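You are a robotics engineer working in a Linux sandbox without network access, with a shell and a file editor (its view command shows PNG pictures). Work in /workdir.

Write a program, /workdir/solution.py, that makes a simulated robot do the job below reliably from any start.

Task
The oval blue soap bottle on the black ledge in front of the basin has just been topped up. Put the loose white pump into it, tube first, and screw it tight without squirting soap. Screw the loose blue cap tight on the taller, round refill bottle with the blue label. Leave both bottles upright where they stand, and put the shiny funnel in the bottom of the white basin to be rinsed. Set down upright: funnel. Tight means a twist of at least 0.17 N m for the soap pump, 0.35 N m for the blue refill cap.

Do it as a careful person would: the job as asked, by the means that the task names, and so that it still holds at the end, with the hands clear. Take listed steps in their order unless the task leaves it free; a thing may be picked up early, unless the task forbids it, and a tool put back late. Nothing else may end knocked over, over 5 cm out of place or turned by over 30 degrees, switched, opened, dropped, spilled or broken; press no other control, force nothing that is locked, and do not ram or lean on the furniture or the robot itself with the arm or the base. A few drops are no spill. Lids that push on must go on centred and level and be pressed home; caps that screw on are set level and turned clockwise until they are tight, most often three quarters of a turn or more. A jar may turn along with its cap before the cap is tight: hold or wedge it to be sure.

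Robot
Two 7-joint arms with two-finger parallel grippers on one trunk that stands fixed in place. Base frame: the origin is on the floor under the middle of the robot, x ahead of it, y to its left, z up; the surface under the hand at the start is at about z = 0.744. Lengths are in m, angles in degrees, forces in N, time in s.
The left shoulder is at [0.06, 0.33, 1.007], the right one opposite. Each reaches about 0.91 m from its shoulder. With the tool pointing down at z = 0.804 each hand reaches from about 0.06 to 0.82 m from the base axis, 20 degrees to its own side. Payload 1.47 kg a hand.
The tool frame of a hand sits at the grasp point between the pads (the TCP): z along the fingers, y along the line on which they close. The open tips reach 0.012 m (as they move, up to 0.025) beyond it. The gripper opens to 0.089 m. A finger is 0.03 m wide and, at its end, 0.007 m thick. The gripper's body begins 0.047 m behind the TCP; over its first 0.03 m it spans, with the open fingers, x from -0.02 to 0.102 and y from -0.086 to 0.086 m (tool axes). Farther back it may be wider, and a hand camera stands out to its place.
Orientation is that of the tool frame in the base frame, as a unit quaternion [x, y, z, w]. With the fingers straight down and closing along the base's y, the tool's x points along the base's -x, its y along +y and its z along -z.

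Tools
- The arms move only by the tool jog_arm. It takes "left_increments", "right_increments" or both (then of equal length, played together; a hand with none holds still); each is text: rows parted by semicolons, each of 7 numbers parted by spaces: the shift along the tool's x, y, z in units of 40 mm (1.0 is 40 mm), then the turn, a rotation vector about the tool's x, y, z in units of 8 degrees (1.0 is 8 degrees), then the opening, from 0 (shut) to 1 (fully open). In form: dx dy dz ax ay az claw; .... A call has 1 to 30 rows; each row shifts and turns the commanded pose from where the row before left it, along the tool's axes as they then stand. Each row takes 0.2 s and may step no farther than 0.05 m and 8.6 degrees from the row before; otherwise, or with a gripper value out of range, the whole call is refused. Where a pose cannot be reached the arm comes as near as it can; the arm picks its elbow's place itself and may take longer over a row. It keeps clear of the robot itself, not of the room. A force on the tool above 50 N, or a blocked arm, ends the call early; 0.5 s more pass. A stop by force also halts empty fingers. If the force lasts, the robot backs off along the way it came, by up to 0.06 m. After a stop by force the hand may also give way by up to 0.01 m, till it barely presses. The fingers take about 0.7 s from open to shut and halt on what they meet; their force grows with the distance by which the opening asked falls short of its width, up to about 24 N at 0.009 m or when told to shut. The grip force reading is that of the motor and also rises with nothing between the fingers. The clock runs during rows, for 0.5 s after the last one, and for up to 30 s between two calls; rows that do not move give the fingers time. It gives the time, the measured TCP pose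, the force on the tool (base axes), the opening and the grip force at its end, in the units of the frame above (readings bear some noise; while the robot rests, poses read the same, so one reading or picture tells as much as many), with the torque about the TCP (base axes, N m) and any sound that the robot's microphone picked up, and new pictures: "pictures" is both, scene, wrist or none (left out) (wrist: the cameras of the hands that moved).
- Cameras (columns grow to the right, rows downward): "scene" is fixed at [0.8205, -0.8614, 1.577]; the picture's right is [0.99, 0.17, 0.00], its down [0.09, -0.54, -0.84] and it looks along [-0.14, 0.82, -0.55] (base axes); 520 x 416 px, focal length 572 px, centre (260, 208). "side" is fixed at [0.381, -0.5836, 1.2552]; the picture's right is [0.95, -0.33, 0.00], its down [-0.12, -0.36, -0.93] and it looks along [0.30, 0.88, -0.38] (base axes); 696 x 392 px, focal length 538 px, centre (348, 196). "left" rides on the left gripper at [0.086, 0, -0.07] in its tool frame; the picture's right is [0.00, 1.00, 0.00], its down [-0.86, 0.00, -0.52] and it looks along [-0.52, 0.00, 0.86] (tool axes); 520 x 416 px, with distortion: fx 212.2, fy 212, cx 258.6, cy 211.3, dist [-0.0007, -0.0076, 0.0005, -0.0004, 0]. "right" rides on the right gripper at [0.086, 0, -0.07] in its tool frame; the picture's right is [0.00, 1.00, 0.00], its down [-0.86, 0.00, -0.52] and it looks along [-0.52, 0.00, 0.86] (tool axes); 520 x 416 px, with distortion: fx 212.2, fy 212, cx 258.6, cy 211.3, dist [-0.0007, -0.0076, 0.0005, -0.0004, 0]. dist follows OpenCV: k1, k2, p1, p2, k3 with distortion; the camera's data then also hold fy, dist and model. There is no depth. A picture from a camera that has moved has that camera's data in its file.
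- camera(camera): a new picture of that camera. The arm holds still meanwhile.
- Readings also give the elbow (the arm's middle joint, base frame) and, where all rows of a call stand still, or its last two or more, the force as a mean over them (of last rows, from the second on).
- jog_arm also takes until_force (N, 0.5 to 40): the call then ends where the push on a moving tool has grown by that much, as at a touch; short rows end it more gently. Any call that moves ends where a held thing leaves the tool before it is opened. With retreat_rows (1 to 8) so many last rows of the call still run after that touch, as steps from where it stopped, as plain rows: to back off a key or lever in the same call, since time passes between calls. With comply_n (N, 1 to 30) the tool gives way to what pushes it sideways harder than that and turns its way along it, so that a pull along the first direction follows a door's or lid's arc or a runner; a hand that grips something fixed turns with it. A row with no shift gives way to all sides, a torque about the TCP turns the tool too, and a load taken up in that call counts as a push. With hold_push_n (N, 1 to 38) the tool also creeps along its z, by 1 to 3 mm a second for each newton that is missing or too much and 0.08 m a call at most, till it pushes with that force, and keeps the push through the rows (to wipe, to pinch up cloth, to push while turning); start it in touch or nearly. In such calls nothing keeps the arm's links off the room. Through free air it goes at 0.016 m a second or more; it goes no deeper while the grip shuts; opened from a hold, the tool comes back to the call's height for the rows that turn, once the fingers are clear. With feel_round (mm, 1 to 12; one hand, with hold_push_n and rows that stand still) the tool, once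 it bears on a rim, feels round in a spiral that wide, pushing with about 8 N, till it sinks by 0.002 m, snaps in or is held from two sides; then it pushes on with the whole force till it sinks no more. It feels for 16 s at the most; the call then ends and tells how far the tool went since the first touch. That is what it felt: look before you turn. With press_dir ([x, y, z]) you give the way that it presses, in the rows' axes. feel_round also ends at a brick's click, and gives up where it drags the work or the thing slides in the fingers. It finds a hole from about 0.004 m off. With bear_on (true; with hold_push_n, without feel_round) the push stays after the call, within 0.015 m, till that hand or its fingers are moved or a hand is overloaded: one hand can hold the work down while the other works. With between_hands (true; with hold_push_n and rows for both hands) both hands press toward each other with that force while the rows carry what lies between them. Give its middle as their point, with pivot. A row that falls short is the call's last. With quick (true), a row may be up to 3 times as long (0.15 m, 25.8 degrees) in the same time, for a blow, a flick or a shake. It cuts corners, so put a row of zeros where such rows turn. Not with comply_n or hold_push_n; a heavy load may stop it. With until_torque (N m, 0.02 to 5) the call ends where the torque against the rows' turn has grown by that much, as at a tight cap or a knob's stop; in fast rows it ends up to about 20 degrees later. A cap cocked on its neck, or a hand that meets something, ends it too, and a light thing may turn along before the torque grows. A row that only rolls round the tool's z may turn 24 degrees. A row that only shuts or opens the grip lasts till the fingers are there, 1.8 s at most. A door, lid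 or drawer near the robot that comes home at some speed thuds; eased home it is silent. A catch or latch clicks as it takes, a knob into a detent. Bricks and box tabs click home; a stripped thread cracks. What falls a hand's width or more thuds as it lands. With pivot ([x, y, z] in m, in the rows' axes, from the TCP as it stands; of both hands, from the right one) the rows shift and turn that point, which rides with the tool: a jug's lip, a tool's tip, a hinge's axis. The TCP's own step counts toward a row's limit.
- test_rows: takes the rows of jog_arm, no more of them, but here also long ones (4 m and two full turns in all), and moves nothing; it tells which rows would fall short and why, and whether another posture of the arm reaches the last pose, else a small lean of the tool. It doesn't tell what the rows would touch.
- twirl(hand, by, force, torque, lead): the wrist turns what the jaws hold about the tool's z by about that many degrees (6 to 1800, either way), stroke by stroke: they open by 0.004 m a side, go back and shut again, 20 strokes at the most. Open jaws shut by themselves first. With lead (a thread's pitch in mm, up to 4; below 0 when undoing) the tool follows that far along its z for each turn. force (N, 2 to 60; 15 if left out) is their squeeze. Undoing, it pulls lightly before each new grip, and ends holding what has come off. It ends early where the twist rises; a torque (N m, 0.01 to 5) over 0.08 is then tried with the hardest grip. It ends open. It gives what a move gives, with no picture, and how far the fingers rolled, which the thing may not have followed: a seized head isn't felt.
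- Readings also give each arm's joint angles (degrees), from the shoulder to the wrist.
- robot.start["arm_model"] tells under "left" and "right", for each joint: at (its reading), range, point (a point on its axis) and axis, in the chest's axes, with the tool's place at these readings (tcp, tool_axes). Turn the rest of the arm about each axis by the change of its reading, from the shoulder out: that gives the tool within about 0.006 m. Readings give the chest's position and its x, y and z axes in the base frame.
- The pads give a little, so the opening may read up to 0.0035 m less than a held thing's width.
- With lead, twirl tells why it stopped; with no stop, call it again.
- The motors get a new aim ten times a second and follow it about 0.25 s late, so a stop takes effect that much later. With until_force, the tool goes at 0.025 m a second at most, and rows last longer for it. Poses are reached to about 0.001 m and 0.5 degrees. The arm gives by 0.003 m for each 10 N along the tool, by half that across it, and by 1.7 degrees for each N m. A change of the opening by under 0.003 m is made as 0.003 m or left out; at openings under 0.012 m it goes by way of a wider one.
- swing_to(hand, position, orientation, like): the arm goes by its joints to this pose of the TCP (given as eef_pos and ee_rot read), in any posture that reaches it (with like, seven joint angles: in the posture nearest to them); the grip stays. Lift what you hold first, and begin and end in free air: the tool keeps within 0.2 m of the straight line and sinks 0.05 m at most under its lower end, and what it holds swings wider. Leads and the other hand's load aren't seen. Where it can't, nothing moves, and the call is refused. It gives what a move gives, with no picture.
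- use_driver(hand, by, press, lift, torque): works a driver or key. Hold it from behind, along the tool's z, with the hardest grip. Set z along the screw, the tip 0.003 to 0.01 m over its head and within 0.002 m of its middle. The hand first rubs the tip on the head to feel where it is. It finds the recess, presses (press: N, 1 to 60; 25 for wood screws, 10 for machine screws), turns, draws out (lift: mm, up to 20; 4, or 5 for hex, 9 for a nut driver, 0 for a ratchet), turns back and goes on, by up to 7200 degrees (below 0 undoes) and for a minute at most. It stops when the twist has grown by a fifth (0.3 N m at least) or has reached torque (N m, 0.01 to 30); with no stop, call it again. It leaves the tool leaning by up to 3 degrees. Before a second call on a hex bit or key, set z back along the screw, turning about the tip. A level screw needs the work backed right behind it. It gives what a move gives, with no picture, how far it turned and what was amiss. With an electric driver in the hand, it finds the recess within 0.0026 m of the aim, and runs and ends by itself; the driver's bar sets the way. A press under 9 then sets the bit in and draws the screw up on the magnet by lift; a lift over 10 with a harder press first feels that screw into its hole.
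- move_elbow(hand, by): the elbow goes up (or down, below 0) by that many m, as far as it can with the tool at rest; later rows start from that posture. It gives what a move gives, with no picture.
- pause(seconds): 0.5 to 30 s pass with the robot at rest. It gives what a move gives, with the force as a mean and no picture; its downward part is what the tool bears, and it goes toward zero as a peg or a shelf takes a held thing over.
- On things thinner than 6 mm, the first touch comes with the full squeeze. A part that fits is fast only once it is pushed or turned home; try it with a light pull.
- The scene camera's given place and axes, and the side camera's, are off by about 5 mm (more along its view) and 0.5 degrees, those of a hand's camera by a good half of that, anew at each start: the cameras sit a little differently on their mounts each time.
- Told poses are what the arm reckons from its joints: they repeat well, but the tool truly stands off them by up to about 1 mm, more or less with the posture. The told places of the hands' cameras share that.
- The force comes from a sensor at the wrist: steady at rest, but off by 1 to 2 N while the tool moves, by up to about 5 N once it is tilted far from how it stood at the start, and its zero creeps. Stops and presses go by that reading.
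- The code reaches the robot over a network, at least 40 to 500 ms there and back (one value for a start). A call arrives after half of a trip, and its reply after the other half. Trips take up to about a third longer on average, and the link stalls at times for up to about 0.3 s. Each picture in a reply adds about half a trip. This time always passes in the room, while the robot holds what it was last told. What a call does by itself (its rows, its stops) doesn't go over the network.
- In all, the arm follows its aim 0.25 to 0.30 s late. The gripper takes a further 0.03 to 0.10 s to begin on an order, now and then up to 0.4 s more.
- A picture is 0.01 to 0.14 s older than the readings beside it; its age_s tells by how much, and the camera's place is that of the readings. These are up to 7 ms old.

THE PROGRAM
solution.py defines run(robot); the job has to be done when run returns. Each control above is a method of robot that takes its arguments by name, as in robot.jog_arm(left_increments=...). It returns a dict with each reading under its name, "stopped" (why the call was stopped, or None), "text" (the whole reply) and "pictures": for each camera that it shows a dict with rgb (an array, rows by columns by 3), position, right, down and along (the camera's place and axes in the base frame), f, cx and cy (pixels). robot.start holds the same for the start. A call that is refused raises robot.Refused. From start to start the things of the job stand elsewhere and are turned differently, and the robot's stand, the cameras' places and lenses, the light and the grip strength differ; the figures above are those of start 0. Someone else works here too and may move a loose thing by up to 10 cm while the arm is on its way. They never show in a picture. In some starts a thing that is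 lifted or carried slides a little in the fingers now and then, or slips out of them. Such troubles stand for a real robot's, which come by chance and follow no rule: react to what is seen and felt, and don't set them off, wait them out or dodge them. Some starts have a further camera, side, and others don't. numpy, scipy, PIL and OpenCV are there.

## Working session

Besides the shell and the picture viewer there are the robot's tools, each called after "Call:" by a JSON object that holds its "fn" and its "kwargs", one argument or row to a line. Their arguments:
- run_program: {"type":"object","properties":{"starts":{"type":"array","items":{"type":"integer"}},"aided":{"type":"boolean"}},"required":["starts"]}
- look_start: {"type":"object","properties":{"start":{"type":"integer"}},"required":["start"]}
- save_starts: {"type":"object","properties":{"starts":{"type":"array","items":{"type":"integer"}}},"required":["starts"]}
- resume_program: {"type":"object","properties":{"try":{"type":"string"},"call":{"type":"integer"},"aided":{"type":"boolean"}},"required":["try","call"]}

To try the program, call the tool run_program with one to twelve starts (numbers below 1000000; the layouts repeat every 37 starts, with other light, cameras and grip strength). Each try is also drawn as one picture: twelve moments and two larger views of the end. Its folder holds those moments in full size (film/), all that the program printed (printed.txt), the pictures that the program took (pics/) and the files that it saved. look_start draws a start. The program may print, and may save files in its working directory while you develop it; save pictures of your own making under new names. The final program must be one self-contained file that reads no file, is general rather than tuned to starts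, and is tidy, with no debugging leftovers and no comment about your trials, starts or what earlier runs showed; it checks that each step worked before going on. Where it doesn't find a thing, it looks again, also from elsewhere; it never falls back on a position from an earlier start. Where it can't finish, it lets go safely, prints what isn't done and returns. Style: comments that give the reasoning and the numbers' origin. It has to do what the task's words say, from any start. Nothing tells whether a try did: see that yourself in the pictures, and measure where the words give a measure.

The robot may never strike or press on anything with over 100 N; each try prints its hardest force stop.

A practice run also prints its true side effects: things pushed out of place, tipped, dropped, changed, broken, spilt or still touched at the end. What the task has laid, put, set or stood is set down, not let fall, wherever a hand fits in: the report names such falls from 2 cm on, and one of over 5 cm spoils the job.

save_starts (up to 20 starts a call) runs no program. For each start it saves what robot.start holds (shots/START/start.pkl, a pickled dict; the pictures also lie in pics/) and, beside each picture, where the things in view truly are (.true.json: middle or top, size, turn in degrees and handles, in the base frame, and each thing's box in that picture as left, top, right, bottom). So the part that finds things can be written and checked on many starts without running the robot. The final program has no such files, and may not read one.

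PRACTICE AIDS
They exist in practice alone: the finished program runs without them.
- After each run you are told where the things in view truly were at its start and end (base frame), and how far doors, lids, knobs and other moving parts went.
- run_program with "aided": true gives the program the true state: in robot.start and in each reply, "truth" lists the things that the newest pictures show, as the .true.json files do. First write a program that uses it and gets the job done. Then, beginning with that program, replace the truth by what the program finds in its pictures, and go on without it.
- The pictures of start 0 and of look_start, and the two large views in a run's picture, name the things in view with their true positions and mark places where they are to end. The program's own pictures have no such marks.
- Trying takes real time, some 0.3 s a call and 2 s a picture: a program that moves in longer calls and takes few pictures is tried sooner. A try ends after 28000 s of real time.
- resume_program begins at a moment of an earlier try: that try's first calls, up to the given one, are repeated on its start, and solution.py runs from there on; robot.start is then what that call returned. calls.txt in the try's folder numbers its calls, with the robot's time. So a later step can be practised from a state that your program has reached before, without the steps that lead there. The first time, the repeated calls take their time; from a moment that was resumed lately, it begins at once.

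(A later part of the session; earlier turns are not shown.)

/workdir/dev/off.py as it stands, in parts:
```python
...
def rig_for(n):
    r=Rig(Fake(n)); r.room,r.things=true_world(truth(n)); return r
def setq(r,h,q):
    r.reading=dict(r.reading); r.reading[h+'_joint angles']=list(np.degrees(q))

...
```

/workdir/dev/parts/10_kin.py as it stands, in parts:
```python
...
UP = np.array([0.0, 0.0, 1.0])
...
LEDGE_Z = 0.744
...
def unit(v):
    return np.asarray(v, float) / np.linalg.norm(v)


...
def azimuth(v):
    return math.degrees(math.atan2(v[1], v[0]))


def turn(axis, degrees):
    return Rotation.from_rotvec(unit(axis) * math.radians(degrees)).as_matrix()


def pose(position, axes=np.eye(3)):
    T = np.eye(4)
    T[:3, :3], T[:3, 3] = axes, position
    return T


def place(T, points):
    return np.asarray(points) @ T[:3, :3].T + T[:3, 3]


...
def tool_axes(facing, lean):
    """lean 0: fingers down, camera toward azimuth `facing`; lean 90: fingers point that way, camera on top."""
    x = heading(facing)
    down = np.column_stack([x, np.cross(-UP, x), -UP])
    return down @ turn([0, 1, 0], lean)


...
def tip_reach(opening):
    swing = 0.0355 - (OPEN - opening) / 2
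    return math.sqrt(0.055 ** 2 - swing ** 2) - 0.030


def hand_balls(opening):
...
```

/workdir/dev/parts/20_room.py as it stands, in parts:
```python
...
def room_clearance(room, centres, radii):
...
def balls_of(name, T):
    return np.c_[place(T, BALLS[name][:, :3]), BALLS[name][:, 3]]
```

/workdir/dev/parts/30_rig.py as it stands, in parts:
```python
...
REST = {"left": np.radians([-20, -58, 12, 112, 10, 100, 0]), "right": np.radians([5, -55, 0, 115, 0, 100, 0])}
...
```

```bash
cd /workdir && cat dev/parts/10_kin.py dev/parts/20_room.py
```

```text
import math

import cv2
import numpy as np
from scipy import ndimage, optimize
from scipy.spatial.distance import cdist
from scipy.spatial.transform import Rotation

UP = np.array([0.0, 0.0, 1.0])
OTHER = {"left": "right", "right": "left"}
LEDGE_Z = 0.744
OPEN = 0.0889


def unit(v):
    return np.asarray(v, float) / np.linalg.norm(v)


def heading(degrees):
    return np.array([math.cos(math.radians(degrees)), math.sin(math.radians(degrees)), 0.0])


def azimuth(v):
    return math.degrees(math.atan2(v[1], v[0]))


def turn(axis, degrees):
    return Rotation.from_rotvec(unit(axis) * math.radians(degrees)).as_matrix()


def pose(position, axes=np.eye(3)):
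    T = np.eye(4)
    T[:3, :3], T[:3, 3] = axes, position
    return T


def place(T, points):
    return np.asarray(points) @ T[:3, :3].T + T[:3, 3]


def shifted(T, by):
    return pose(T[:3, 3] + by, T[:3, :3])


def tool_axes(facing, lean):
    """lean 0: fingers down, camera toward azimuth `facing`; lean 90: fingers point that way, camera on top."""
    x = heading(facing)
    down = np.column_stack([x, np.cross(-UP, x), -UP])
    return down @ turn([0, 1, 0], lean)


def between(A, B, step, degrees):
    spin = Rotation.from_matrix(A[:3, :3].T @ B[:3, :3]).as_rotvec()
    way = B[:3, 3] - A[:3, 3]
    n = max(1, math.ceil(np.linalg.norm(way) / step), math.ceil(math.degrees(np.linalg.norm(spin)) / degrees))
    return [pose(A[:3, 3] + way * i / n, A[:3, :3] @ Rotation.from_rotvec(spin * i / n).as_matrix())
            for i in range(1, n + 1)]


def tip_reach(opening):
    swing = 0.0355 - (OPEN - opening) / 2
    return math.sqrt(0.055 ** 2 - swing ** 2) - 0.030


def hand_balls(opening):
    y, z = opening / 2, tip_reach(opening)
    half = [(x, y + 0.004, z - back, 0.004) for x in (-0.011, 0.011) for back in (0.006, 0.018)]
    half += [(0, y + 0.009, z - 0.033, 0.013), (0, y + 0.012, z - 0.046, 0.014), (0, y + 0.026, z - 0.061, 0.016),
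             (0, 0.03, -0.068, 0.023), (0, 0.024, -0.095, 0.034), (0, 0.018, -0.13, 0.04), (-0.043, 0.009, -0.096, 0.02)]
    middle = [(0, 0, -0.069, 0.023), (0.086, 0, -0.078, 0.02), (0.056, 0, -0.106, 0.013),
              (0, 0, -0.17, 0.048), (0, 0, -0.21, 0.052), (0, 0, -0.25, 0.06)]
    return np.array(half + [(x, -y, z, r) for x, y, z, r in half] + middle)


class Arm:
    def __init__(self, start, hand):
        model = start["arm_model"][hand]
        chest = pose(start["chest position"], np.array(start["chest axes"]).T)
        self.zero = np.radians(model["at"])
        self.low, self.high = np.radians(model["range"]).T
        self.points = place(chest, model["point"])
        self.axes = np.array([unit(chest[:3, :3] @ a) for a in model["axis"]])
        self.tool = chest @ pose(model["tcp"], Rotation.from_matrix(np.array(model["tool_axes"]).T).as_matrix())
        self.cross = np.array([np.cross(np.eye(3), a) for a in self.axes])

    def forward(self, Q):
        angle = (Q - self.zero)[..., None, None]
        turns = np.eye(3) + np.sin(angle) * self.cross + (1 - np.cos(angle)) * (self.cross @ self.cross)
        R, t = np.tile(np.eye(3), (len(Q), 1, 1)), np.zeros((len(Q), 3))
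        points, axes = [], []
        for j in range(7):
            points.append(R @ self.points[j] + t)
            axes.append(R @ self.axes[j])
            R = R @ turns[:, j]
            t = points[-1] - R @ self.points[j]
        return R @ self.tool[:3, 3] + t, R @ self.tool[:3, :3], np.stack(points, 1), np.stack(axes, 1)

    def solve(self, Q, T, rounds):
        for i in range(rounds + 1):
            tcp, R, points, axes = self.forward(Q)
            miss = np.c_[T[:3, 3] - tcp, 0.25 * Rotation.from_matrix(T[:3, :3] @ R.transpose(0, 2, 1)).as_rotvec()]
            if i == rounds:
                return Q, np.linalg.norm(miss, axis=1) < 0.001
            J = np.concatenate([np.cross(axes, tcp[:, None] - points), 0.25 * axes], 2)
            step = (J @ np.linalg.solve(J.transpose(0, 2, 1) @ J + 1e-4 * np.eye(6), miss[..., None]))[..., 0]
            step /= np.maximum(1, np.abs(step).max(1, keepdims=True) / 0.5)
            Q = np.clip(Q + step, self.low, self.high)

    def balls(self, Q, carried):
        tcp, R, points, axes = self.forward(Q)
        shoulder, top, elbow, wrist = points[:, 1], points[:, 2], points[:, 3], points[:, 4]
        along = axes[:, 4] * np.sign(np.sum(axes[:, 4] * (wrist - elbow), 1, keepdims=True))
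        links = [(shoulder - 0.14 * UP, 0.07), (shoulder, 0.07), (shoulder - 0.08 * axes[:, 1], 0.06),
                 (0.65 * shoulder + 0.35 * top - 0.06 * axes[:, 1], 0.065), (0.35 * shoulder + 0.65 * top, 0.065),
                 (elbow - 0.02 * axes[:, 3], 0.065), (elbow + 0.085 * axes[:, 3], 0.06),
                 (0.65 * elbow + 0.35 * (wrist - 0.22 * along) + 0.075 * axes[:, 3], 0.06),
                 (wrist - 0.25 * along + 0.03 * axes[:, 3], 0.06), (wrist - 0.18 * along, 0.055),
                 (wrist - 0.12 * along - 0.01 * axes[:, 5], 0.06), (wrist - 0.06 * along - 0.04 * axes[:, 5], 0.055),
                 (wrist - 0.055 * axes[:, 5], 0.055), (wrist, 0.06)]
        centres = np.concatenate([np.stack([centre for centre, _ in links], 1),
                                  tcp[:, None] + carried[:, :3] @ R.transpose(0, 2, 1)], 1)
        return centres, np.r_[[radius for _, radius in links], carried[:, 3]]


class Unfinished(Exception):
    """A step did not work out; the text says why."""


def box_distance(P, low, high):
    q = np.maximum(np.array(low) - P, P - np.array(high))
    return np.linalg.norm(np.maximum(q, 0), axis=-1) + np.minimum(q.max(-1), 0)


def rim_distance(P):
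    return box_distance(P[..., :2], (-0.065, -0.13), (0.065, 0.13)) - 0.11


RIM_Z, BASIN_Z = 0.874, 0.78
LEDGE_X, COUNTER_Y, WALL_Y = -0.307, -0.262, 0.275
TOPS = [((LEDGE_X, -1.2, 0), (0.3, 0.3, LEDGE_Z)), ((-0.72, -1.2, 0), (0.3, COUNTER_Y, LEDGE_Z))]
FIXTURES = [((-0.72, WALL_Y, 0), (0.3, 0.4, 2.5)),  # side wall
            ((-0.735, WALL_Y - 0.005, 0), (-0.69, 0.4, 2.5)),  # door frame at its end
            ((0.24, -1.2, 0), (0.4, 0.4, 2.5)),  # back wall
            ((-0.29, 0.225, 1.2), (0.06, 0.3, 1.36)),  # towel hook
            ((0.08, -0.03, 0.98), (0.3, 0.03, 1.1)),  # tap
            ((-0.30, -1.2, 0), (0.3, -0.55, 1.0))]  # toiletries on the counter
OWN_STAND = [((-0.3, -0.45, 0), (0.175, 0.45, 0.745)), ((-0.15, -0.03, 0), (-0.08, 0.03, 2.0)),
             ((-0.15, -0.09, 1.45), (0.06, 0.09, 2.0))]


def room_clearance(room, centres, radii):
    P = place(np.linalg.inv(room), centres)
    out, z = rim_distance(P), P[..., 2]
    bowl = np.stack([out + 0.2 * np.maximum(0, RIM_Z - 0.03 - z), z], -1)
    solid = [box_distance(P, *box) for box in FIXTURES] + [box_distance(centres, *box) for box in OWN_STAND]
    solid.append(box_distance(bowl, (-0.015, 0), (0, RIM_Z)))
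    level = [box_distance(P, *box) for box in TOPS] + [box_distance(bowl, (-1, 0), (-0.01, BASIN_Z))]
    return np.minimum(np.min(solid, 0) - radii, 5 * (np.min(level, 0) - radii))


def ring(radius, z, r, n=8):
    return [(radius * math.cos(2 * math.pi * i / n), radius * math.sin(2 * math.pi * i / n), z, r) for i in range(n)]


BALLS = {
    "soap": np.array([(x, 0, z, 0.029) for x in (-0.013, 0.013) for z in (0.03, 0.05, 0.068)]
                     + [(0, 0, 0.086, 0.025), (0, 0, 0.11, 0.015)]),
    "refill": np.array([(0, 0, z, 0.035) for z in (0.03, 0.05, 0.07, 0.09, 0.105, 0.118)] + [(0, 0, 0.16, 0.018)]),
    "cap": np.array(ring(0.009, 0.009, 0.008, 4)),
    "funnel": np.array(ring(0.03, 0.007, 0.006) + [(0, 0, 0.022, 0.021), (0, 0, 0.05, 0.007), (0, 0, 0.072, 0.006)]),
    "pump": np.array([(0, 0, 0, 0.0135), (0, 0, 0.02, 0.007), (0, 0, 0.036, 0.009), (0.018, 0, 0.037, 0.006),
                      (0.032, 0, 0.036, 0.006), (0, 0, -0.022, 0.007), (0, 0, -0.04, 0.004), (0, 0, -0.06, 0.003),
                      (-0.002, 0, -0.08, 0.003), (-0.005, 0, -0.106, 0.003)]),
}


def balls_of(name, T):
    return np.c_[place(T, BALLS[name][:, :3]), BALLS[name][:, 3]]
```

```bash
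cd /workdir && cat dev/parts/30_rig.py dev/devtail.py dev/off.py dev/exp.sh
```

```text
POSTURE_RANGE = np.radians([(-110, -60, -110, 0, -150, -80, -175), (110, 100, 110, 160, 150, 130, 175)])
TRAVEL_COST = np.array([1, 1, 1, 1, 0.7, 0.7, 0.2])
REST = {"left": np.radians([-20, -58, 12, 112, 10, 100, 0]), "right": np.radians([5, -55, 0, 115, 0, 100, 0])}


class Rig:
    """The robot with what it knows of its surroundings."""

    def __init__(self, robot):
        self.robot = robot
        self.reading = robot.start
        self.arms = {hand: Arm(robot.start, hand) for hand in OTHER}
        self.claw = {hand: 1.0 for hand in OTHER}
        self.held = {hand: None for hand in OTHER}
        self.room = None
        self.things = {}
        self.random = np.random.default_rng(0)

    def tool(self, hand):
        return pose(self.reading[hand + "_eef_pos"], Rotation.from_quat(self.reading[hand + "_ee_rot"]).as_matrix())

    def joints(self, hand):
        return np.radians(self.reading[hand + "_joint angles"])

    def opening(self, hand):
        return self.reading[hand + "_gripper_width"]

    def force(self, hand):
        return np.array(self.reading[hand + "_contact_force"])

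    def call(self, control, **arguments):
        self.reading = getattr(self.robot, control)(**arguments)
        return self.reading["stopped"]

    def carried(self, hand, opening=None, held=None):
        balls = hand_balls(self.opening(hand) if opening is None else opening)
        held = held or self.held[hand]
        return np.r_[balls, balls_of(*held)] if held else balls

    def clearance(self, hand, Q, carried, ignore=()):
        centres, radii = self.arms[hand].balls(Q, carried)
        other = OTHER[hand]
        near, sizes = self.arms[other].balls(self.joints(other)[None], self.carried(other))
        in_hand = [held[0] for held in self.held.values() if held]
        near = np.vstack([np.c_[near[0], sizes]] + [balls_of(name, T) for name, T in self.things.items()
                                                    if name not in ignore and name not in in_hand])
        gaps = (cdist(centres.reshape(-1, 3), near[:, :3]) - near[:, 3]).min(1).reshape(len(Q), -1) - radii
        gaps = np.minimum(gaps, room_clearance(self.room, centres, radii))
        own = np.linalg.norm(centres[:, 14:, None] - centres[:, None, :9], axis=3) - radii[14:, None] - radii[:9]
        return np.minimum(gaps.min(1), own.min((1, 2)) - 0.02)

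    def rate(self, hand, Q, poses, carried, ignore=()):
        """Follows the poses from each posture as jog_arm does; gives the last postures and the least margins."""
        arm = self.arms[hand]
        margin = np.full(len(Q), 0.02)
        Q = Q.copy()
        for T in [poses[0]] + [T for A, B in zip(poses, poses[1:]) for T in between(A, B, 0.025, 15)]:
            live = margin > -0.01
            if not live.any():
                break
            Q[live], reached = arm.solve(Q[live], T, 4)
            spare = np.degrees(np.minimum(Q[live] - arm.low, arm.high - Q[live]).min(1)) - 3
            bent = np.degrees(Q[live, 3]) - 27
            now = np.min([self.clearance(hand, Q[live], carried, ignore), spare / 500, bent / 1000], 0)
            margin[live] = np.minimum(margin[live], np.where(reached, now, -1))
        return Q, margin

    def postures(self, hand, T, n=60):
        arm = self.arms[hand]
        seeds = np.r_[self.joints(hand)[None], self.random.uniform(*POSTURE_RANGE, (n, 7))]
        Q, reached = arm.solve(seeds, T, 30)
        return Q[reached & np.all((POSTURE_RANGE[0] <= Q) & (Q <= POSTURE_RANGE[1]), 1)]

    def choose(self, hand, options, carried, ignore=()):
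        """Of options (penalty, poses), the one and the posture with the best margin: (margin, index, posture)."""
        best = (-np.inf, -1, None, None)
        for index, (penalty, poses) in enumerate(options):
            if 0.02 - penalty < best[0]:
                continue
            Q = self.postures(hand, poses[0])
            if len(Q):
                margin = self.rate(hand, Q, poses, carried, ignore)[1]
                score = margin - penalty - 0.0015 * np.linalg.norm((Q - self.joints(hand)) * TRAVEL_COST, axis=1) - (margin < 0.002)
                i = np.argmax(score)
                if score[i] > best[0]:
                    best = (score[i], margin[i], index, Q[i])
        return best[1:]

    def route(self, hand, goal):
        arm, carried, start = self.arms[hand], self.carried(hand), self.joints(hand)
        ends = np.array([start, goal])
        least = np.minimum(self.clearance(hand, ends, carried), 0.02) - 0.003

        def free(a, b):
            Q = np.linspace(a, b, 2 + int(np.abs(b - a).sum() / 0.05))
            need = np.minimum((least + 0.05 * np.linalg.norm(Q[:, None] - ends, axis=2)).min(1), 0.025)
            return all((self.clearance(hand, Q[k::4], carried) > need[k::4]).all() for k in range(min(4, len(Q))))

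        if free(start, goal):
            return [goal]
        trees = [[[start]], [[goal]]]
        for attempt in range(1500):
            mine, theirs = trees[attempt % 2], trees[1 - attempt % 2]
            aim = np.clip(start + self.random.uniform() * (goal - start) + self.random.normal(0, 0.3 + attempt / 500, 7),
                          arm.low + 0.1, arm.high - 0.1)
            branch = min(mine, key=lambda way: np.linalg.norm(way[-1] - aim))
            new = branch[-1] + (aim - branch[-1]) * min(1, 0.7 / np.linalg.norm(aim - branch[-1]))
            if not free(branch[-1], new):
                continue
            mine.append(branch + [new])
            link = min(theirs, key=lambda way: np.linalg.norm(way[-1] - new))
            if free(new, link[-1]):
                way = (mine[-1] + link[::-1])[::-1 if attempt % 2 else 1]
                short, i = [], 0
                while i < len(way) - 1:
                    i = next(j for j in range(len(way) - 1, i, -1) if j == i + 1 or free(way[i], way[j]))
                    short.append(way[i])
                return short
        raise Unfinished("no free way for the %s arm" % hand)

    def swing(self, hand, goal):
        arm = self.arms[hand]
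        for q in self.route(hand, goal):
            q0 = self.joints(hand)
            for stop in np.linspace(q0, q, 2 + int(np.abs(q - q0)[:6].max() / 0.8))[1:]:
                tcp, R = arm.forward(stop[None])[:2]
                stopped = self.call("swing_to", hand=hand, position=list(tcp[0]), like=list(np.degrees(stop)),
                                    orientation=list(Rotation.from_matrix(R[0]).as_quat()))
                if stopped:
                    raise Unfinished(stopped)

    def jog(self, hand, poses, opening=None, step=0.03, degrees=8, rest=0, **options):
        if opening is not None:
            self.claw[hand] = opening / OPEN
        path = [self.tool(hand)]
        for T in poses:
            path += between(path[-1], T, step, degrees)
        path += [path[-1]] * rest
        rows = []
        for A, B in zip(path, path[1:]):
            D = np.linalg.inv(A) @ B
            spin = Rotation.from_matrix(D[:3, :3]).as_rotvec(degrees=True)
            rows.append(" ".join("%.5f" % v for v in [*D[:3, 3] / 0.04, *spin / 8, self.claw[hand]]))
        for first in range(0, len(rows), 30):
            stopped = self.call("jog_arm", **{hand + "_increments": "; ".join(rows[first:first + 30])}, **options)
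            if stopped:
                return stopped
        return None

    def grip(self, hand, opening):
        self.jog(hand, [], opening, rest=1)
        return self.opening(hand)

    def go(self, hand, options, opening=None, ignore=()):
        """Brings the hand to the first pose of the best option, in a posture fit for the rest; gives its index."""
        carried = self.carried(hand, opening)
        margin, index, q = self.choose(hand, options, carried, ignore)
        if margin < 0.002:
            raise Unfinished("the %s hand has no room there" % hand)
        poses = options[index][1]
        Q, straight = self.rate(hand, self.joints(hand)[None], [self.tool(hand), poses[0]], self.carried(hand))
        if straight[0] > 0.005 and self.rate(hand, Q, poses, carried, ignore)[1][0] > 0.7 * margin:
            self.jog(hand, poses[:1])
        else:
            self.swing(hand, q)
        self.jog(hand, poses[:1], opening)
        return index

    def picture(self, camera):
        return self.robot.camera(camera=camera)["pictures"][camera]


# ---- dev helpers
import pickle, time
np.set_printoptions(precision=4, suppress=True, linewidth=200)
LOG = []
TRUE = {}
def note_truth(r):
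    for t in r.get("truth") or []: TRUE[t["name"]] = t
_call = Rig.call
def call(self, control, **a):
    s = _call(self, control, **a); r = self.reading; note_truth(r)
    h = a.get("hand") or ("left" if "left_increments" in a else "right")
    extra = {k: v for k, v in a.items() if k not in ("hand", "left_increments", "right_increments", "position", "orientation", "like", "pictures")}
    self.n = getattr(self, "n", 0) + 1
    print("#%d %.1f %s %s" % (self.n, r["t"], control, h), extra or "", r[h + "_eef_pos"], "q", [round(v) for v in r[h + "_joint angles"]],
          "dq %.0f" % np.abs(np.array(a["like"]) - r[h + "_joint angles"]).max() if "like" in a else "",
          "F", r[h + "_contact_force"], "M", r[h + "_wrist_torque"], "w", r[h + "_gripper_width"], r[h + "_grip_force"], s or "",
          [l for l in r["text"].split("\n") if not l.startswith(("t:", "left_", "right_", "chest", "left joints", "right joints"))] or "")
    return s
Rig.call = call
def snap(self, cam, tag=""):
    r = self.robot.camera(camera=cam); note_truth(r); self.n = getattr(self, "n", 0) + 1
    LOG.append(dict(n=self.n, tag=tag, cam=cam, pic=r["pictures"][cam], read={k: v for k, v in self.reading.items() if k not in ("pictures", "truth")}, truth=r.get("truth"),
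                    things=dict(self.things), room=self.room, held=dict(self.held)))
    print("#%d snap" % self.n, cam, tag)
    return r["pictures"][cam]
Rig.picture = snap
def save_log(): pickle.dump(LOG, open("log.pkl", "wb"))
def true_world(B):
    B = np.array(B) * [1, 1, 0]; th = {}
    for k, n in dict(soap='blue soap bottle', refill='soap refill bottle', funnel='funnel').items():
        if n in TRUE: th[k] = pose([*TRUE[n]['centre'][:2], LEDGE_Z], turn(UP, TRUE[n]['yaw']))
    th['cap'] = pose(B + [-0.266, 0.07, LEDGE_Z])
    u = heading(71.3); x = unit(heading(161.3) - 0.25 * UP)
    th['pump'] = pose(B + [-0.228, -0.055, 0.7585] - 0.0475 * u, np.column_stack([x, np.cross(-u, x), -u]))
    return pose(B), th
def say_truth(*names):
    for n in names: print("   TRUE", {k: v for k, v in TRUE.get(n, {}).items() if k in ("name", "centre", "yaw", "tilt", "foot_top_z", "now", "axis")})
def true_pump(guess):
    a = -unit(TRUE['soap pump head']['axis']); c = np.array(TRUE['soap pump']['centre']) + 0.0475 * a
    x = np.array(TRUE['soap pump head']['centre']) - c; x = unit(x - a * (x @ a))
    if guess is not None: x = guess[:3, 0]; x = unit(x - a * (x @ a))
    return pose(c, np.column_stack([x, np.cross(a, x), a]))
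def true_soap():
    t = TRUE['blue soap bottle']; return pose([*t['centre'][:2], LEDGE_Z], turn(UP, t['yaw']))
def dev_pick(r):
    r.swing('left',REST['left'])
    P=r.things['pump'];lean=30;h='right'
    R=tool_axes(161.3,-lean)
    p=place(P,[0.028,0,0.037]); p[2]=LEDGE_Z+0.0015+0.0245*math.cos(math.radians(lean))+0.013*math.sin(math.radians(lean))
    p-=R[:,2]*[1,1,0]*0.018
    G=pose(p,R); inhand=np.linalg.inv(G)@P
    r.go(h,[(0,[shifted(G,-0.08*R[:,2]),G,shifted(G,[-0.02,0,0.2])])],0.024,['pump','soap'])
    r.jog(h,[G],step=0.015); r.grip(h,0); r.held[h]=('pump',inhand)
    r.jog(h,[shifted(G,[0.003,-0.003,0.005]),shifted(G,[0.008,-0.015,0.03]),shifted(G,[-0.02,0,0.2])],step=0.015); r.picture(h,'lifted')
import glob,pickle,json,time,sys
for f in sorted(glob.glob('/workdir/dev/parts/[0-8]*.py')): exec(compile(open(f).read(),f,'exec'))
np.set_printoptions(precision=3,suppress=True,linewidth=200)
class Fake:
    class Refused(Exception): pass
    def __init__(s,n):
        s.start=pickle.load(open(f'/workdir/shots/{n}/start.pkl','rb')); s.r=dict(s.start); s.arms={h:Arm(s.start,h) for h in OTHER}; s.t=0; s.hops=0
        for h in OTHER: s.set(h,np.radians(s.r[h+'_joint angles']))
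        s.start=dict(s.r)
    def set(s,h,q):
        p,R=s.arms[h].forward(q[None])[:2]; s.r=dict(s.r)
        s.r.update({h+'_joint angles':list(np.degrees(q)),h+'_eef_pos':list(p[0]),h+'_ee_rot':list(Rotation.from_matrix(R[0]).as_quat()),'t':s.t}); return s.r
    def swing_to(s,hand,position,orientation,like):
        s.t+=2; s.hops+=1; return s.set(hand,np.radians(like))
    def jog_arm(s,left_increments=None,right_increments=None,**k):
        h='left' if left_increments else 'right'; q=np.radians([s.r[h+'_joint angles']]); p,R=s.arms[h].forward(q)[:2]; T=pose(p[0],R[0]); s.t+=0.7
        for row in (left_increments or right_increments).split(';'):
            v=np.array(row.split(),float); T=T@pose(v[:3]*0.04,Rotation.from_rotvec(v[3:6]*8,degrees=True).as_matrix()); q,ok=s.arms[h].solve(q,T,5); s.t+=0.2
            if not ok[0]: print('   !! short',h,np.degrees(q).round())
        s.set(h,q[0]); s.r[h+'_gripper_width']=max(v[6]*OPEN,s.width if hasattr(s,'width') else 0); return s.r
def truth(n):
    T={}
    for f in glob.glob(f'/workdir/shots/{n}/pics/*.true.json'):
        for t in json.load(open(f))['things']: T[t['name']]=t
    return T
def true_world(T):
    B=np.array(T['basin']['top'])*[1,1,0]
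    th={}
    for k,n in dict(soap='blue soap bottle',refill='soap refill bottle',funnel='funnel').items():
        th[k]=pose([*T[n]['centre'][:2],LEDGE_Z],turn(UP,T[n]['yaw']))
    th['cap']=pose(B+[-0.266,0.07,LEDGE_Z])
    u=heading(71.3);x=unit(heading(161.3)-0.25*UP)
    th['pump']=pose(B+[-0.228,-0.055,0.7585]-0.0475*u,np.column_stack([x,np.cross(-u,x),-u]))
    return pose(B),th
def rig_for(n):
    r=Rig(Fake(n)); r.room,r.things=true_world(truth(n)); return r
def setq(r,h,q):
    r.reading=dict(r.reading); r.reading[h+'_joint angles']=list(np.degrees(q))

def why(r,h,q,car,ign=()):
    C,R=r.arms[h].balls(q[None],car);C=C[0];o=OTHER[h]
    N,S=r.arms[o].balls(r.joints(o)[None],r.carried(o)); out={}
    d=cdist(C,N[0])-S-R[:,None]; out['arm']=(round(d.min(),3),np.unravel_index(d.argmin(),d.shape))
    d=room_clearance(r.room,C,R); out['room']=(round(d.min(),3),d.argmin(),place(np.linalg.inv(r.room),C[d.argmin()]))
    for n,T in r.things.items():
        b=balls_of(n,T); d=cdist(C,b[:,:3])-b[:,3]-R[:,None]; out[n]=(round(d.min(),3),d.min(1).argmin())
    d=cdist(C[14:],C[:9])-R[14:,None]-R[:9]; out['own']=round(d.min()-0.02,3)
    return str({k:v for k,v in out.items() if (v if k=='own' else v[0])<0.02}).replace('np.float64','').replace('np.int64','')
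#!/bin/bash
cd /workdir; cat dev/parts/[0-8]*.py dev/devtail.py - > solution.py
```

```bash
cd /workdir && cat dev/cam.py dev/mont.py dev/rep.py; cat shots/4/pics/*left*.true.json | head -c 5000; ls shots/4/pics runs/009_start4 runs/009_start4/pics
```

```text
import numpy as np, json, cv2
def load(png):
    c=json.load(open(png[:-4]+'.json'))
    c={k:(np.array(v,float) if isinstance(v,list) else v) for k,v in c.items()}
    c['rgb']=cv2.imread(png)[:,:,::-1].copy(); return c
def K(c): return np.array([[c['f'],0,c['cx']],[0,c.get('fy',c['f']),c['cy']],[0,0,1.]])
def Rm(c): return np.array([c['right'],c['down'],c['along']])
def proj(c,P):
    P=np.atleast_2d(P); Q=(P-c['position'])@Rm(c).T
    return cv2.projectPoints(Q.astype(float),np.zeros(3),np.zeros(3),K(c),c.get('dist',np.zeros(5)))[0][:,0]
def ray(c,uv):
    x=cv2.undistortPoints(np.array(uv,float).reshape(-1,1,2),K(c),c.get('dist',np.zeros(5)))[:,0]
    d=np.c_[x,np.ones(len(x))]@Rm(c); return d/np.linalg.norm(d,axis=1)[:,None]
def onz(c,uv,z):
    d=ray(c,uv); return c['position']+d*((z-c['position'][2])/d[:,2])[:,None]
def ony(c,uv,y):
    d=ray(c,uv); return c['position']+d*((y-c['position'][1])/d[:,1])[:,None]
def tri(obs):
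    A=np.zeros((3,3));b=np.zeros(3)
    for c,uv in obs:
        d=ray(c,uv)[0];M=np.eye(3)-np.outer(d,d);A+=M;b+=M@c['position']
    return np.linalg.solve(A,b)
def ortho(c,z,x0,x1,y0,y1,res=0.0005):
    xs=np.arange(x0,x1,res);ys=np.arange(y0,y1,res)
    X,Y=np.meshgrid(xs,ys,indexing='ij')
    uv=proj(c,np.c_[X.ravel(),Y.ravel(),np.full(X.size,z)]).astype(np.float32)
    return cv2.remap(c['rgb'],uv[:,0].reshape(X.shape),uv[:,1].reshape(X.shape),cv2.INTER_CUBIC)
def draw(c,curves,sc=2,g=0.8,crop=None):
    im=cv2.resize((255*(c['rgb'][:,:,::-1]/255.)**g).astype(np.uint8),None,fx=sc,fy=sc,interpolation=cv2.INTER_CUBIC)
    for P in curves:
        P=np.atleast_2d(P);P=P[(P-c['position'])@c['along']>0.3*np.linalg.norm(P-c['position'],axis=1)]
        if len(P)==0: continue
        for u in (proj(c,P)+0.5)*sc-0.5:
            cv2.circle(im,(int(round(u[0])),int(round(u[1]))),0 if len(P)>1 else 2,(0,0,255),-1)
    if crop: im=im[int(crop[1]*sc):int(crop[3]*sc),int(crop[0]*sc):int(crop[2]*sc)]
    return im
def tile(ims,cols):
    H=max(i.shape[0] for i in ims);W=max(i.shape[1] for i in ims)
    rows=(len(ims)+cols-1)//cols
    M=np.zeros((rows*H,cols*W,3),np.uint8)
    for k,i in enumerate(ims): M[k//cols*H:k//cols*H+i.shape[0],k%cols*W:k%cols*W+i.shape[1]]=i
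    return M
import sys,cv2,numpy as np
# usage: mont.py out cols scale gamma files...
out,cols,sc,g=sys.argv[1],int(sys.argv[2]),float(sys.argv[3]),float(sys.argv[4])
ims=[]
for f in sys.argv[5:]:
    crop=None
    if ':' in f:
        f,c=f.split(':'); crop=[int(x) for x in c.split(',')]
    im=cv2.imread(f)
    if crop: im=im[crop[1]:crop[3],crop[0]:crop[2]]
    im=(255*(im/255.)**g).astype(np.uint8)
    im=cv2.resize(im,None,fx=sc,fy=sc,interpolation=cv2.INTER_CUBIC if sc>1 else cv2.INTER_AREA)
    cv2.putText(im,f[-28:],(3,12),0,0.4,(0,255,255),1)
    ims.append(im)
H=max(i.shape[0] for i in ims);W=max(i.shape[1] for i in ims)
rows=(len(ims)+cols-1)//cols
M=np.zeros((rows*H,cols*W,3),np.uint8)
for k,i in enumerate(ims): M[k//cols*H:k//cols*H+i.shape[0],k%cols*W:k%cols*W+i.shape[1]]=i
cv2.imwrite(out,M)
def rep(p,a,b,n=1):
    p='/workdir/dev/parts/'+p; s=open(p).read(); assert s.count(a)>=1,a; assert n==0 or s.count(a)==n,(s.count(a),a); open(p,'w').write(s.replace(a,b))
{"time_s": 0.0, "things": [{"name": "blue soap bottle", "centre": [0.516, 0.207, 0.805], "size": [0.082, 0.058, 0.122], "yaw": -96.0, "tilt": 0, "foot_top_z": [0.744, 0.866], "box": [169, 195, 211, 243]}, {"name": "soap refill bottle", "centre": [0.524, -0.01, 0.83], "size": [0.068, 0.068, 0.172], "yaw": 169.0, "tilt": 0, "foot_top_z": [0.744, 0.916], "box": [28, 196, 116, 267]}, {"name": "funnel", "centre": [0.519, 0.434, 0.783], "size": [0.084, 0.071, 0.078], "yaw": 41.0, "tilt": 0, "foot_top_z": [0.744, 0.822], "box": [276, 190, 308, 225]}, {"name": "basin", "top": [0.766, 0.22, 0.78], "size": [0.24, 0.16], "yaw": -90.0}, {"name": "blue refill cap", "centre": [0.5, 0.29, 0.753], "size": [0.033, 0.033, 0.018], "yaw": -90.0, "tilt": 0, "foot_top_z": [0.744, 0.762], "box": [223, 192, 238, 209]}, {"name":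 "soap pump head", "centre": [0.504, 0.09, 0.755], "handles": [[0.51, 0.081, 0.758]], "moves": "slides", "axis": [0.32, 0.95, 0.0], "now": -0.0, "shut_open": [0.0, 0.011], "box": [134, 190, 148, 211]}, {"name": "soap pump", "centre": [0.538, 0.165, 0.758], "size": [0.029, 0.029, 0.124], "yaw": -19.0, "tilt": 90, "foot_top_z": [0.74, 0.775], "box": [147, 204, 170, 217]}]}runs/009_start4:
calls.txt
film
film.png
log.pkl
pics
printed.txt
solution.py

runs/009_start4/pics:
000_left.json
000_left.png
000_right.json
000_right.png
000_scene.json
000_scene.png
000_side.json
000_side.png
009_right.json
009_right.png
013_right.json
013_right.png
015_right.json
015_right.png
018_right.json
018_right.png
020_right.json
020_right.png
022_right.json
022_right.png

shots/4/pics:
000_left.json
000_left.png
000_left.true.json
000_right.json
000_right.png
000_right.true.json
000_scene.json
000_scene.png
000_scene.true.json
000_side.json
000_side.png
000_side.true.json
```

View /workdir/start0/pics/000_side.png

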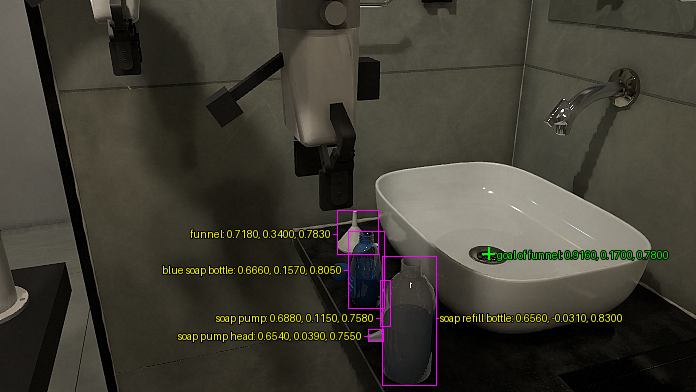

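View /workdir/runs/009_start4/film.png

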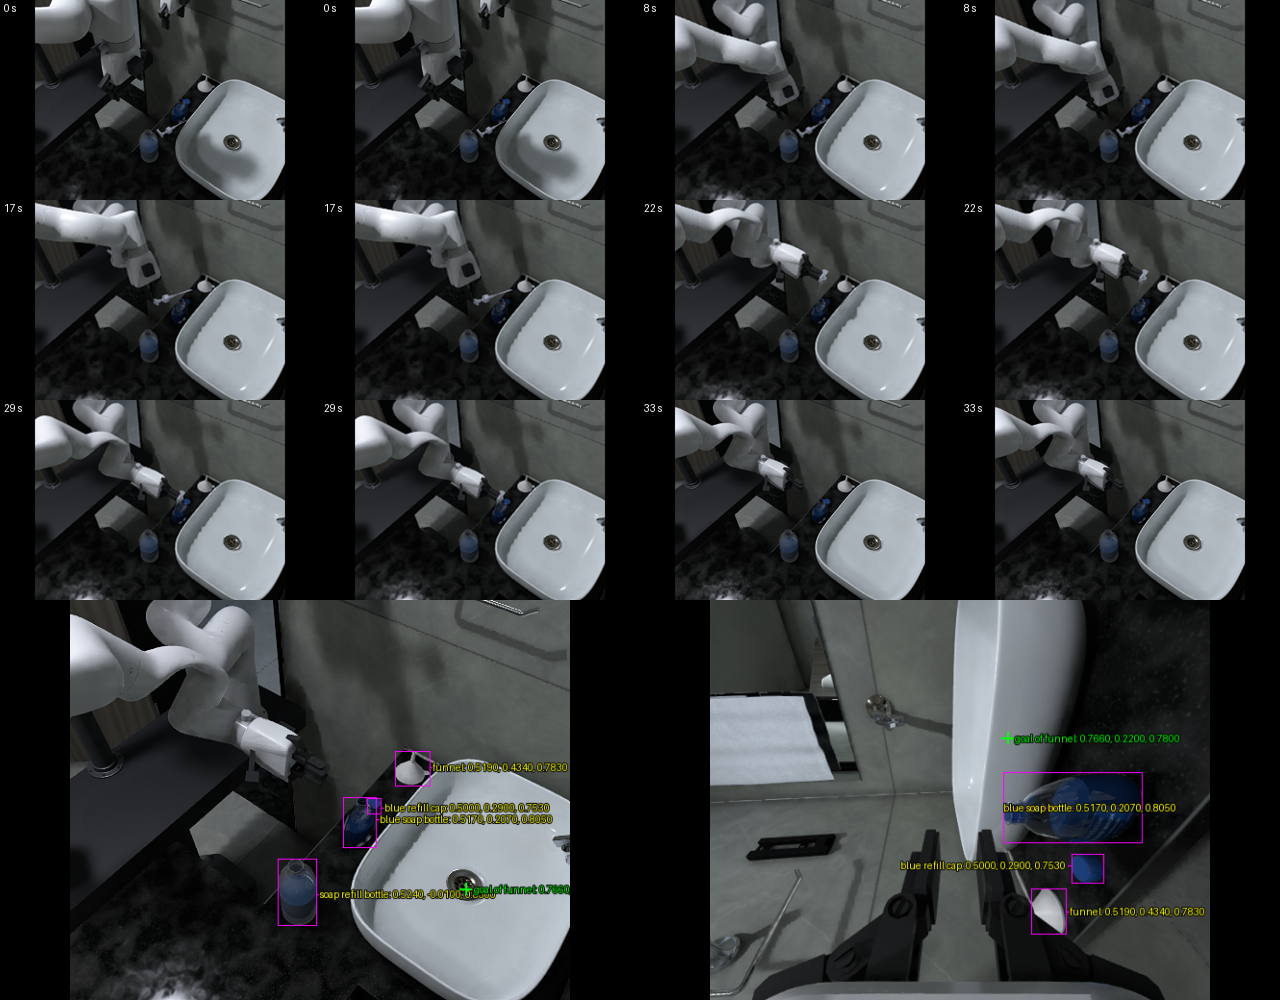

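```bash
cd /workdir && ls runs/00[2-8]_start4/pics/*.png | head -80; python3 dev/mont.py /tmp/m.png 3 1.0 0.7 runs/009_start4/pics/0{09,13,15,18,20,22}_right.png
```

```text
runs/002_start4/pics/000_left.png
runs/002_start4/pics/000_right.png
runs/002_start4/pics/000_scene.png
runs/002_start4/pics/000_side.png
runs/002_start4/pics/002_left.png
runs/002_start4/pics/006_left.png
runs/002_start4/pics/009_left.png
runs/002_start4/pics/011_left.png
runs/002_start4/pics/014_left.png
runs/002_start4/pics/018_left.png
runs/002_start4/pics/022_left.png
runs/002_start4/pics/026_left.png
runs/002_start4/pics/028_scene.png
runs/002_start4/pics/029_side.png
runs/003_start4/pics/000_left.png
runs/003_start4/pics/000_right.png
runs/003_start4/pics/000_scene.png
runs/003_start4/pics/000_side.png
runs/004_start4/pics/000_left.png
runs/004_start4/pics/000_right.png
runs/004_start4/pics/000_scene.png
runs/004_start4/pics/000_side.png
runs/005_start4/pics/000_left.png
runs/005_start4/pics/000_right.png
runs/005_start4/pics/000_scene.png
runs/005_start4/pics/000_side.png
runs/005_start4/pics/005_right.png
runs/005_start4/pics/018_right.png
runs/006_start4/pics/000_left.png
runs/006_start4/pics/000_right.png
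runs/006_start4/pics/000_scene.png
runs/006_start4/pics/000_side.png
runs/007_start4/pics/000_left.png
runs/007_start4/pics/000_right.png
runs/007_start4/pics/000_scene.png
runs/007_start4/pics/000_side.png
runs/008_start4/pics/000_left.png
runs/008_start4/pics/000_right.png
runs/008_start4/pics/000_scene.png
runs/008_start4/pics/000_side.png
runs/008_start4/pics/005_right.png
runs/008_start4/pics/007_right.png
runs/008_start4/pics/009_right.png
runs/008_start4/pics/012_right.png
runs/008_start4/pics/016_right.png
runs/008_start4/pics/017_scene.png
runs/008_start4/pics/018_side.png
```

View /tmp/m.png

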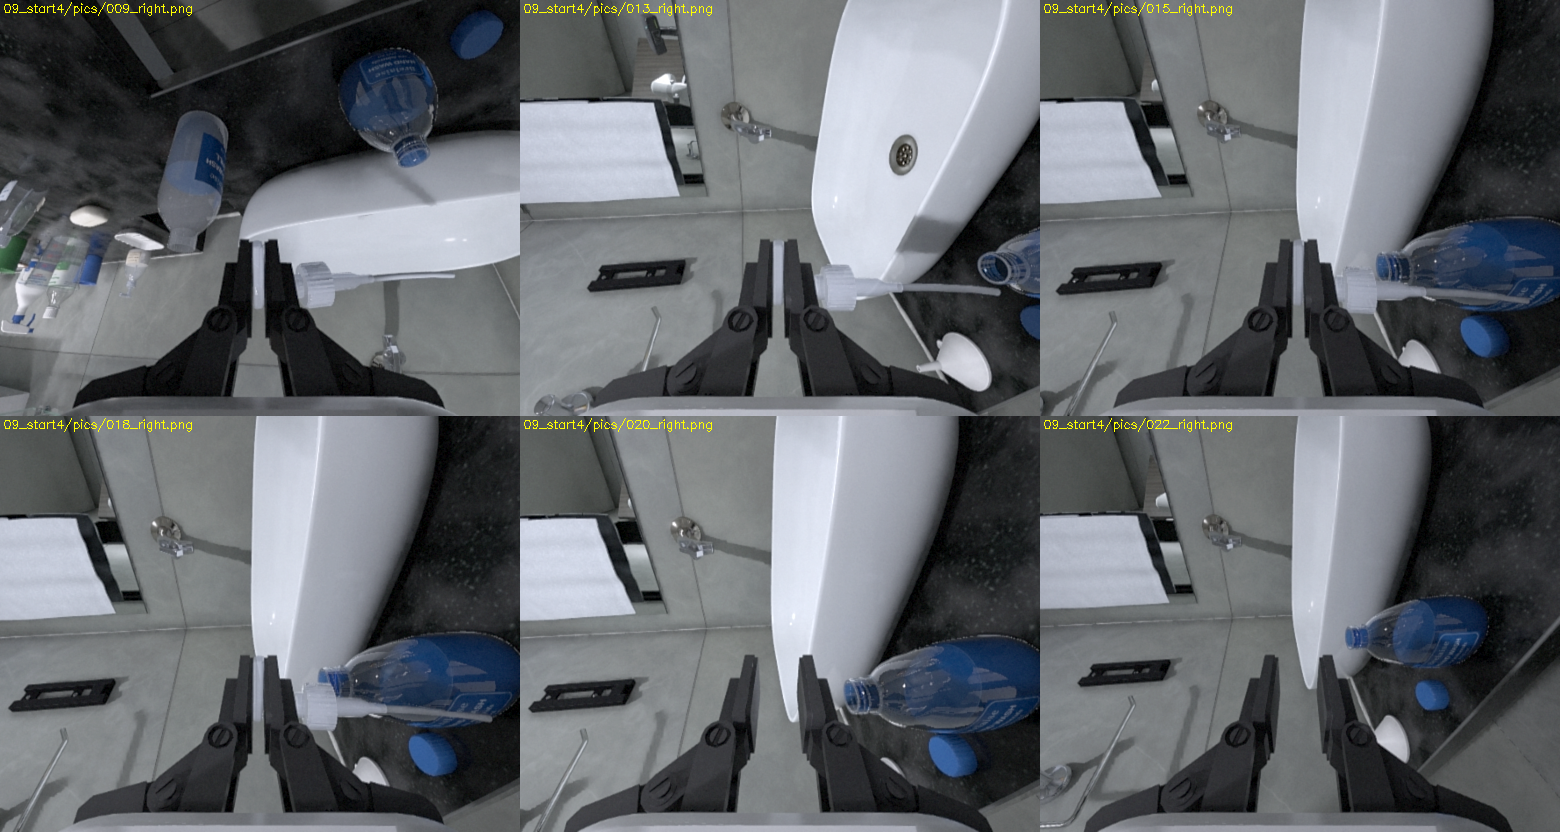

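```bash
cd /workdir && cat > dev/parts/50_steps.py <<'E'


def collar_grips(P):
    """Ways to pinch the lying pump's collar: (penalty, tool pose)."""
    x = unit(P[:3, 2] * [1, 1, 0])
    grips = []
    for roll in (0, 10, -10, 15, -15, 20, -20, 25, -25):
        for lean in (0, -5, 5):
            for skew in (0, -7, 7, -14, 14):
                R = turn(x, roll) @ tool_axes(azimuth(x), lean) @ turn(UP, skew)
                corners = np.array([(a, b, 0) for a in (-0.015, 0.015) for b in (-0.025, 0.025)]) @ R.T
                centre = P[:3, 3] + 0.005 * x
                depth = min(0.011, (centre[2] + corners[:, 2].min() - LEDGE_Z - 0.0007) / -R[2, 2])
                if depth > 0.003:
                    grips.append((1.5 * (0.011 - depth) + 0.0006 * abs(skew),
                                  pose(centre + (depth - tip_reach(0.032)) * R[:, 2], R)))
    return grips
E
cat > /tmp/t.py <<'E'
exec(open('/workdir/dev/off.py').read())
for n in range(20):
    r=rig_for(n); setq(r,'left',REST['left']); P=r.things['pump']
    near=np.vstack([balls_of(k,T) for k,T in r.things.items() if k!='pump'])
    out=[]
    for pen,G in collar_grips(P):
        b=hand_balls(0.036); C=place(G,b[:,:3])
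        c=min((cdist(C,near[:,:3])-near[:,3]-b[:,3:]).min(), room_clearance(r.room,C[b[:,2]<-0.03],b[b[:,2]<-0.03,3]).min())
        out.append((min(c,0.015)-pen,c,pen,G))
    out.sort(key=lambda t:-t[0]); s,c,pen,G=out[0]
    print(n,round(c,4),round(pen,4),G[:3,2],place(np.linalg.inv(G),P[:3,3]),place(np.linalg.inv(r.room),r.things['refill'][:3,3])[:2])
E
python3 /tmp/t.py
```

```text
0 0.0124 0.0192 [ 0.351 -0.027 -0.936] [-0.005  0.001  0.021] [-0.26  -0.201]
1 0.0101 0.0111 [ 0.4   -0.135 -0.906] [-0.005  0.     0.021] [-0.247 -0.188]
2 0.0089 0.0051 [ 0.245 -0.083 -0.966] [-0.005 -0.     0.017] [-0.231 -0.181]
3 0.0161 0.0 [ 0.028  0.083 -0.996] [-0.005  0.     0.014] [-0.226 -0.257]
4 0.015 0.007 [ 0.272 -0.    -0.962] [-0.005  0.     0.019] [-0.242 -0.23 ]
5 0.0165 0.004 [ 0.192  0.027 -0.981] [-0.005 -0.     0.017] [-0.244 -0.244]
6 0.0143 0.0101 [ 0.351 -0.027 -0.936] [-0.005  0.     0.021] [-0.235 -0.186]
7 0.0131 0.0 [ 0.  0. -1.] [-0.005  0.     0.014] [-0.259 -0.254]
8 0.0158 0.0082 [ 0.192  0.027 -0.981] [-0.005  0.001  0.017] [-0.23  -0.201]
9 0.0147 0.004 [ 0.192  0.027 -0.981] [-0.005 -0.     0.017] [-0.227 -0.22 ]
10 0.0159 0.0 [ 0.028  0.083 -0.996] [-0.005  0.     0.014] [-0.234 -0.251]
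11 0.0076 0.0 [-0.028 -0.083 -0.996] [-0.005  0.     0.013] [-0.256 -0.24 ]
12 0.0131 0.0 [ 0.  0. -1.] [-0.005  0.     0.014] [-0.241 -0.247]
13 0.0184 0.004 [ 0.192  0.027 -0.981] [-0.005  0.     0.017] [-0.234 -0.237]
14 0.0161 0.0 [ 0.028  0.083 -0.996] [-0.005  0.     0.014] [-0.22 -0.24]
15 0.0166 0.004 [ 0.192  0.027 -0.981] [-0.005 -0.     0.017] [-0.221 -0.21 ]
16 0.016 0.0 [ 0.028  0.083 -0.996] [-0.005  0.     0.014] [-0.244 -0.257]
17 0.0131 0.0 [ 0.  0. -1.] [-0.005  0.     0.014] [-0.247 -0.252]
18 0.01 0.0042 [-0.028 -0.083 -0.996] [-0.005  0.001  0.013] [-0.254 -0.234]
19 0.0101 0.0111 [ 0.4   -0.135 -0.906] [-0.005  0.     0.021] [-0.243 -0.186]
```

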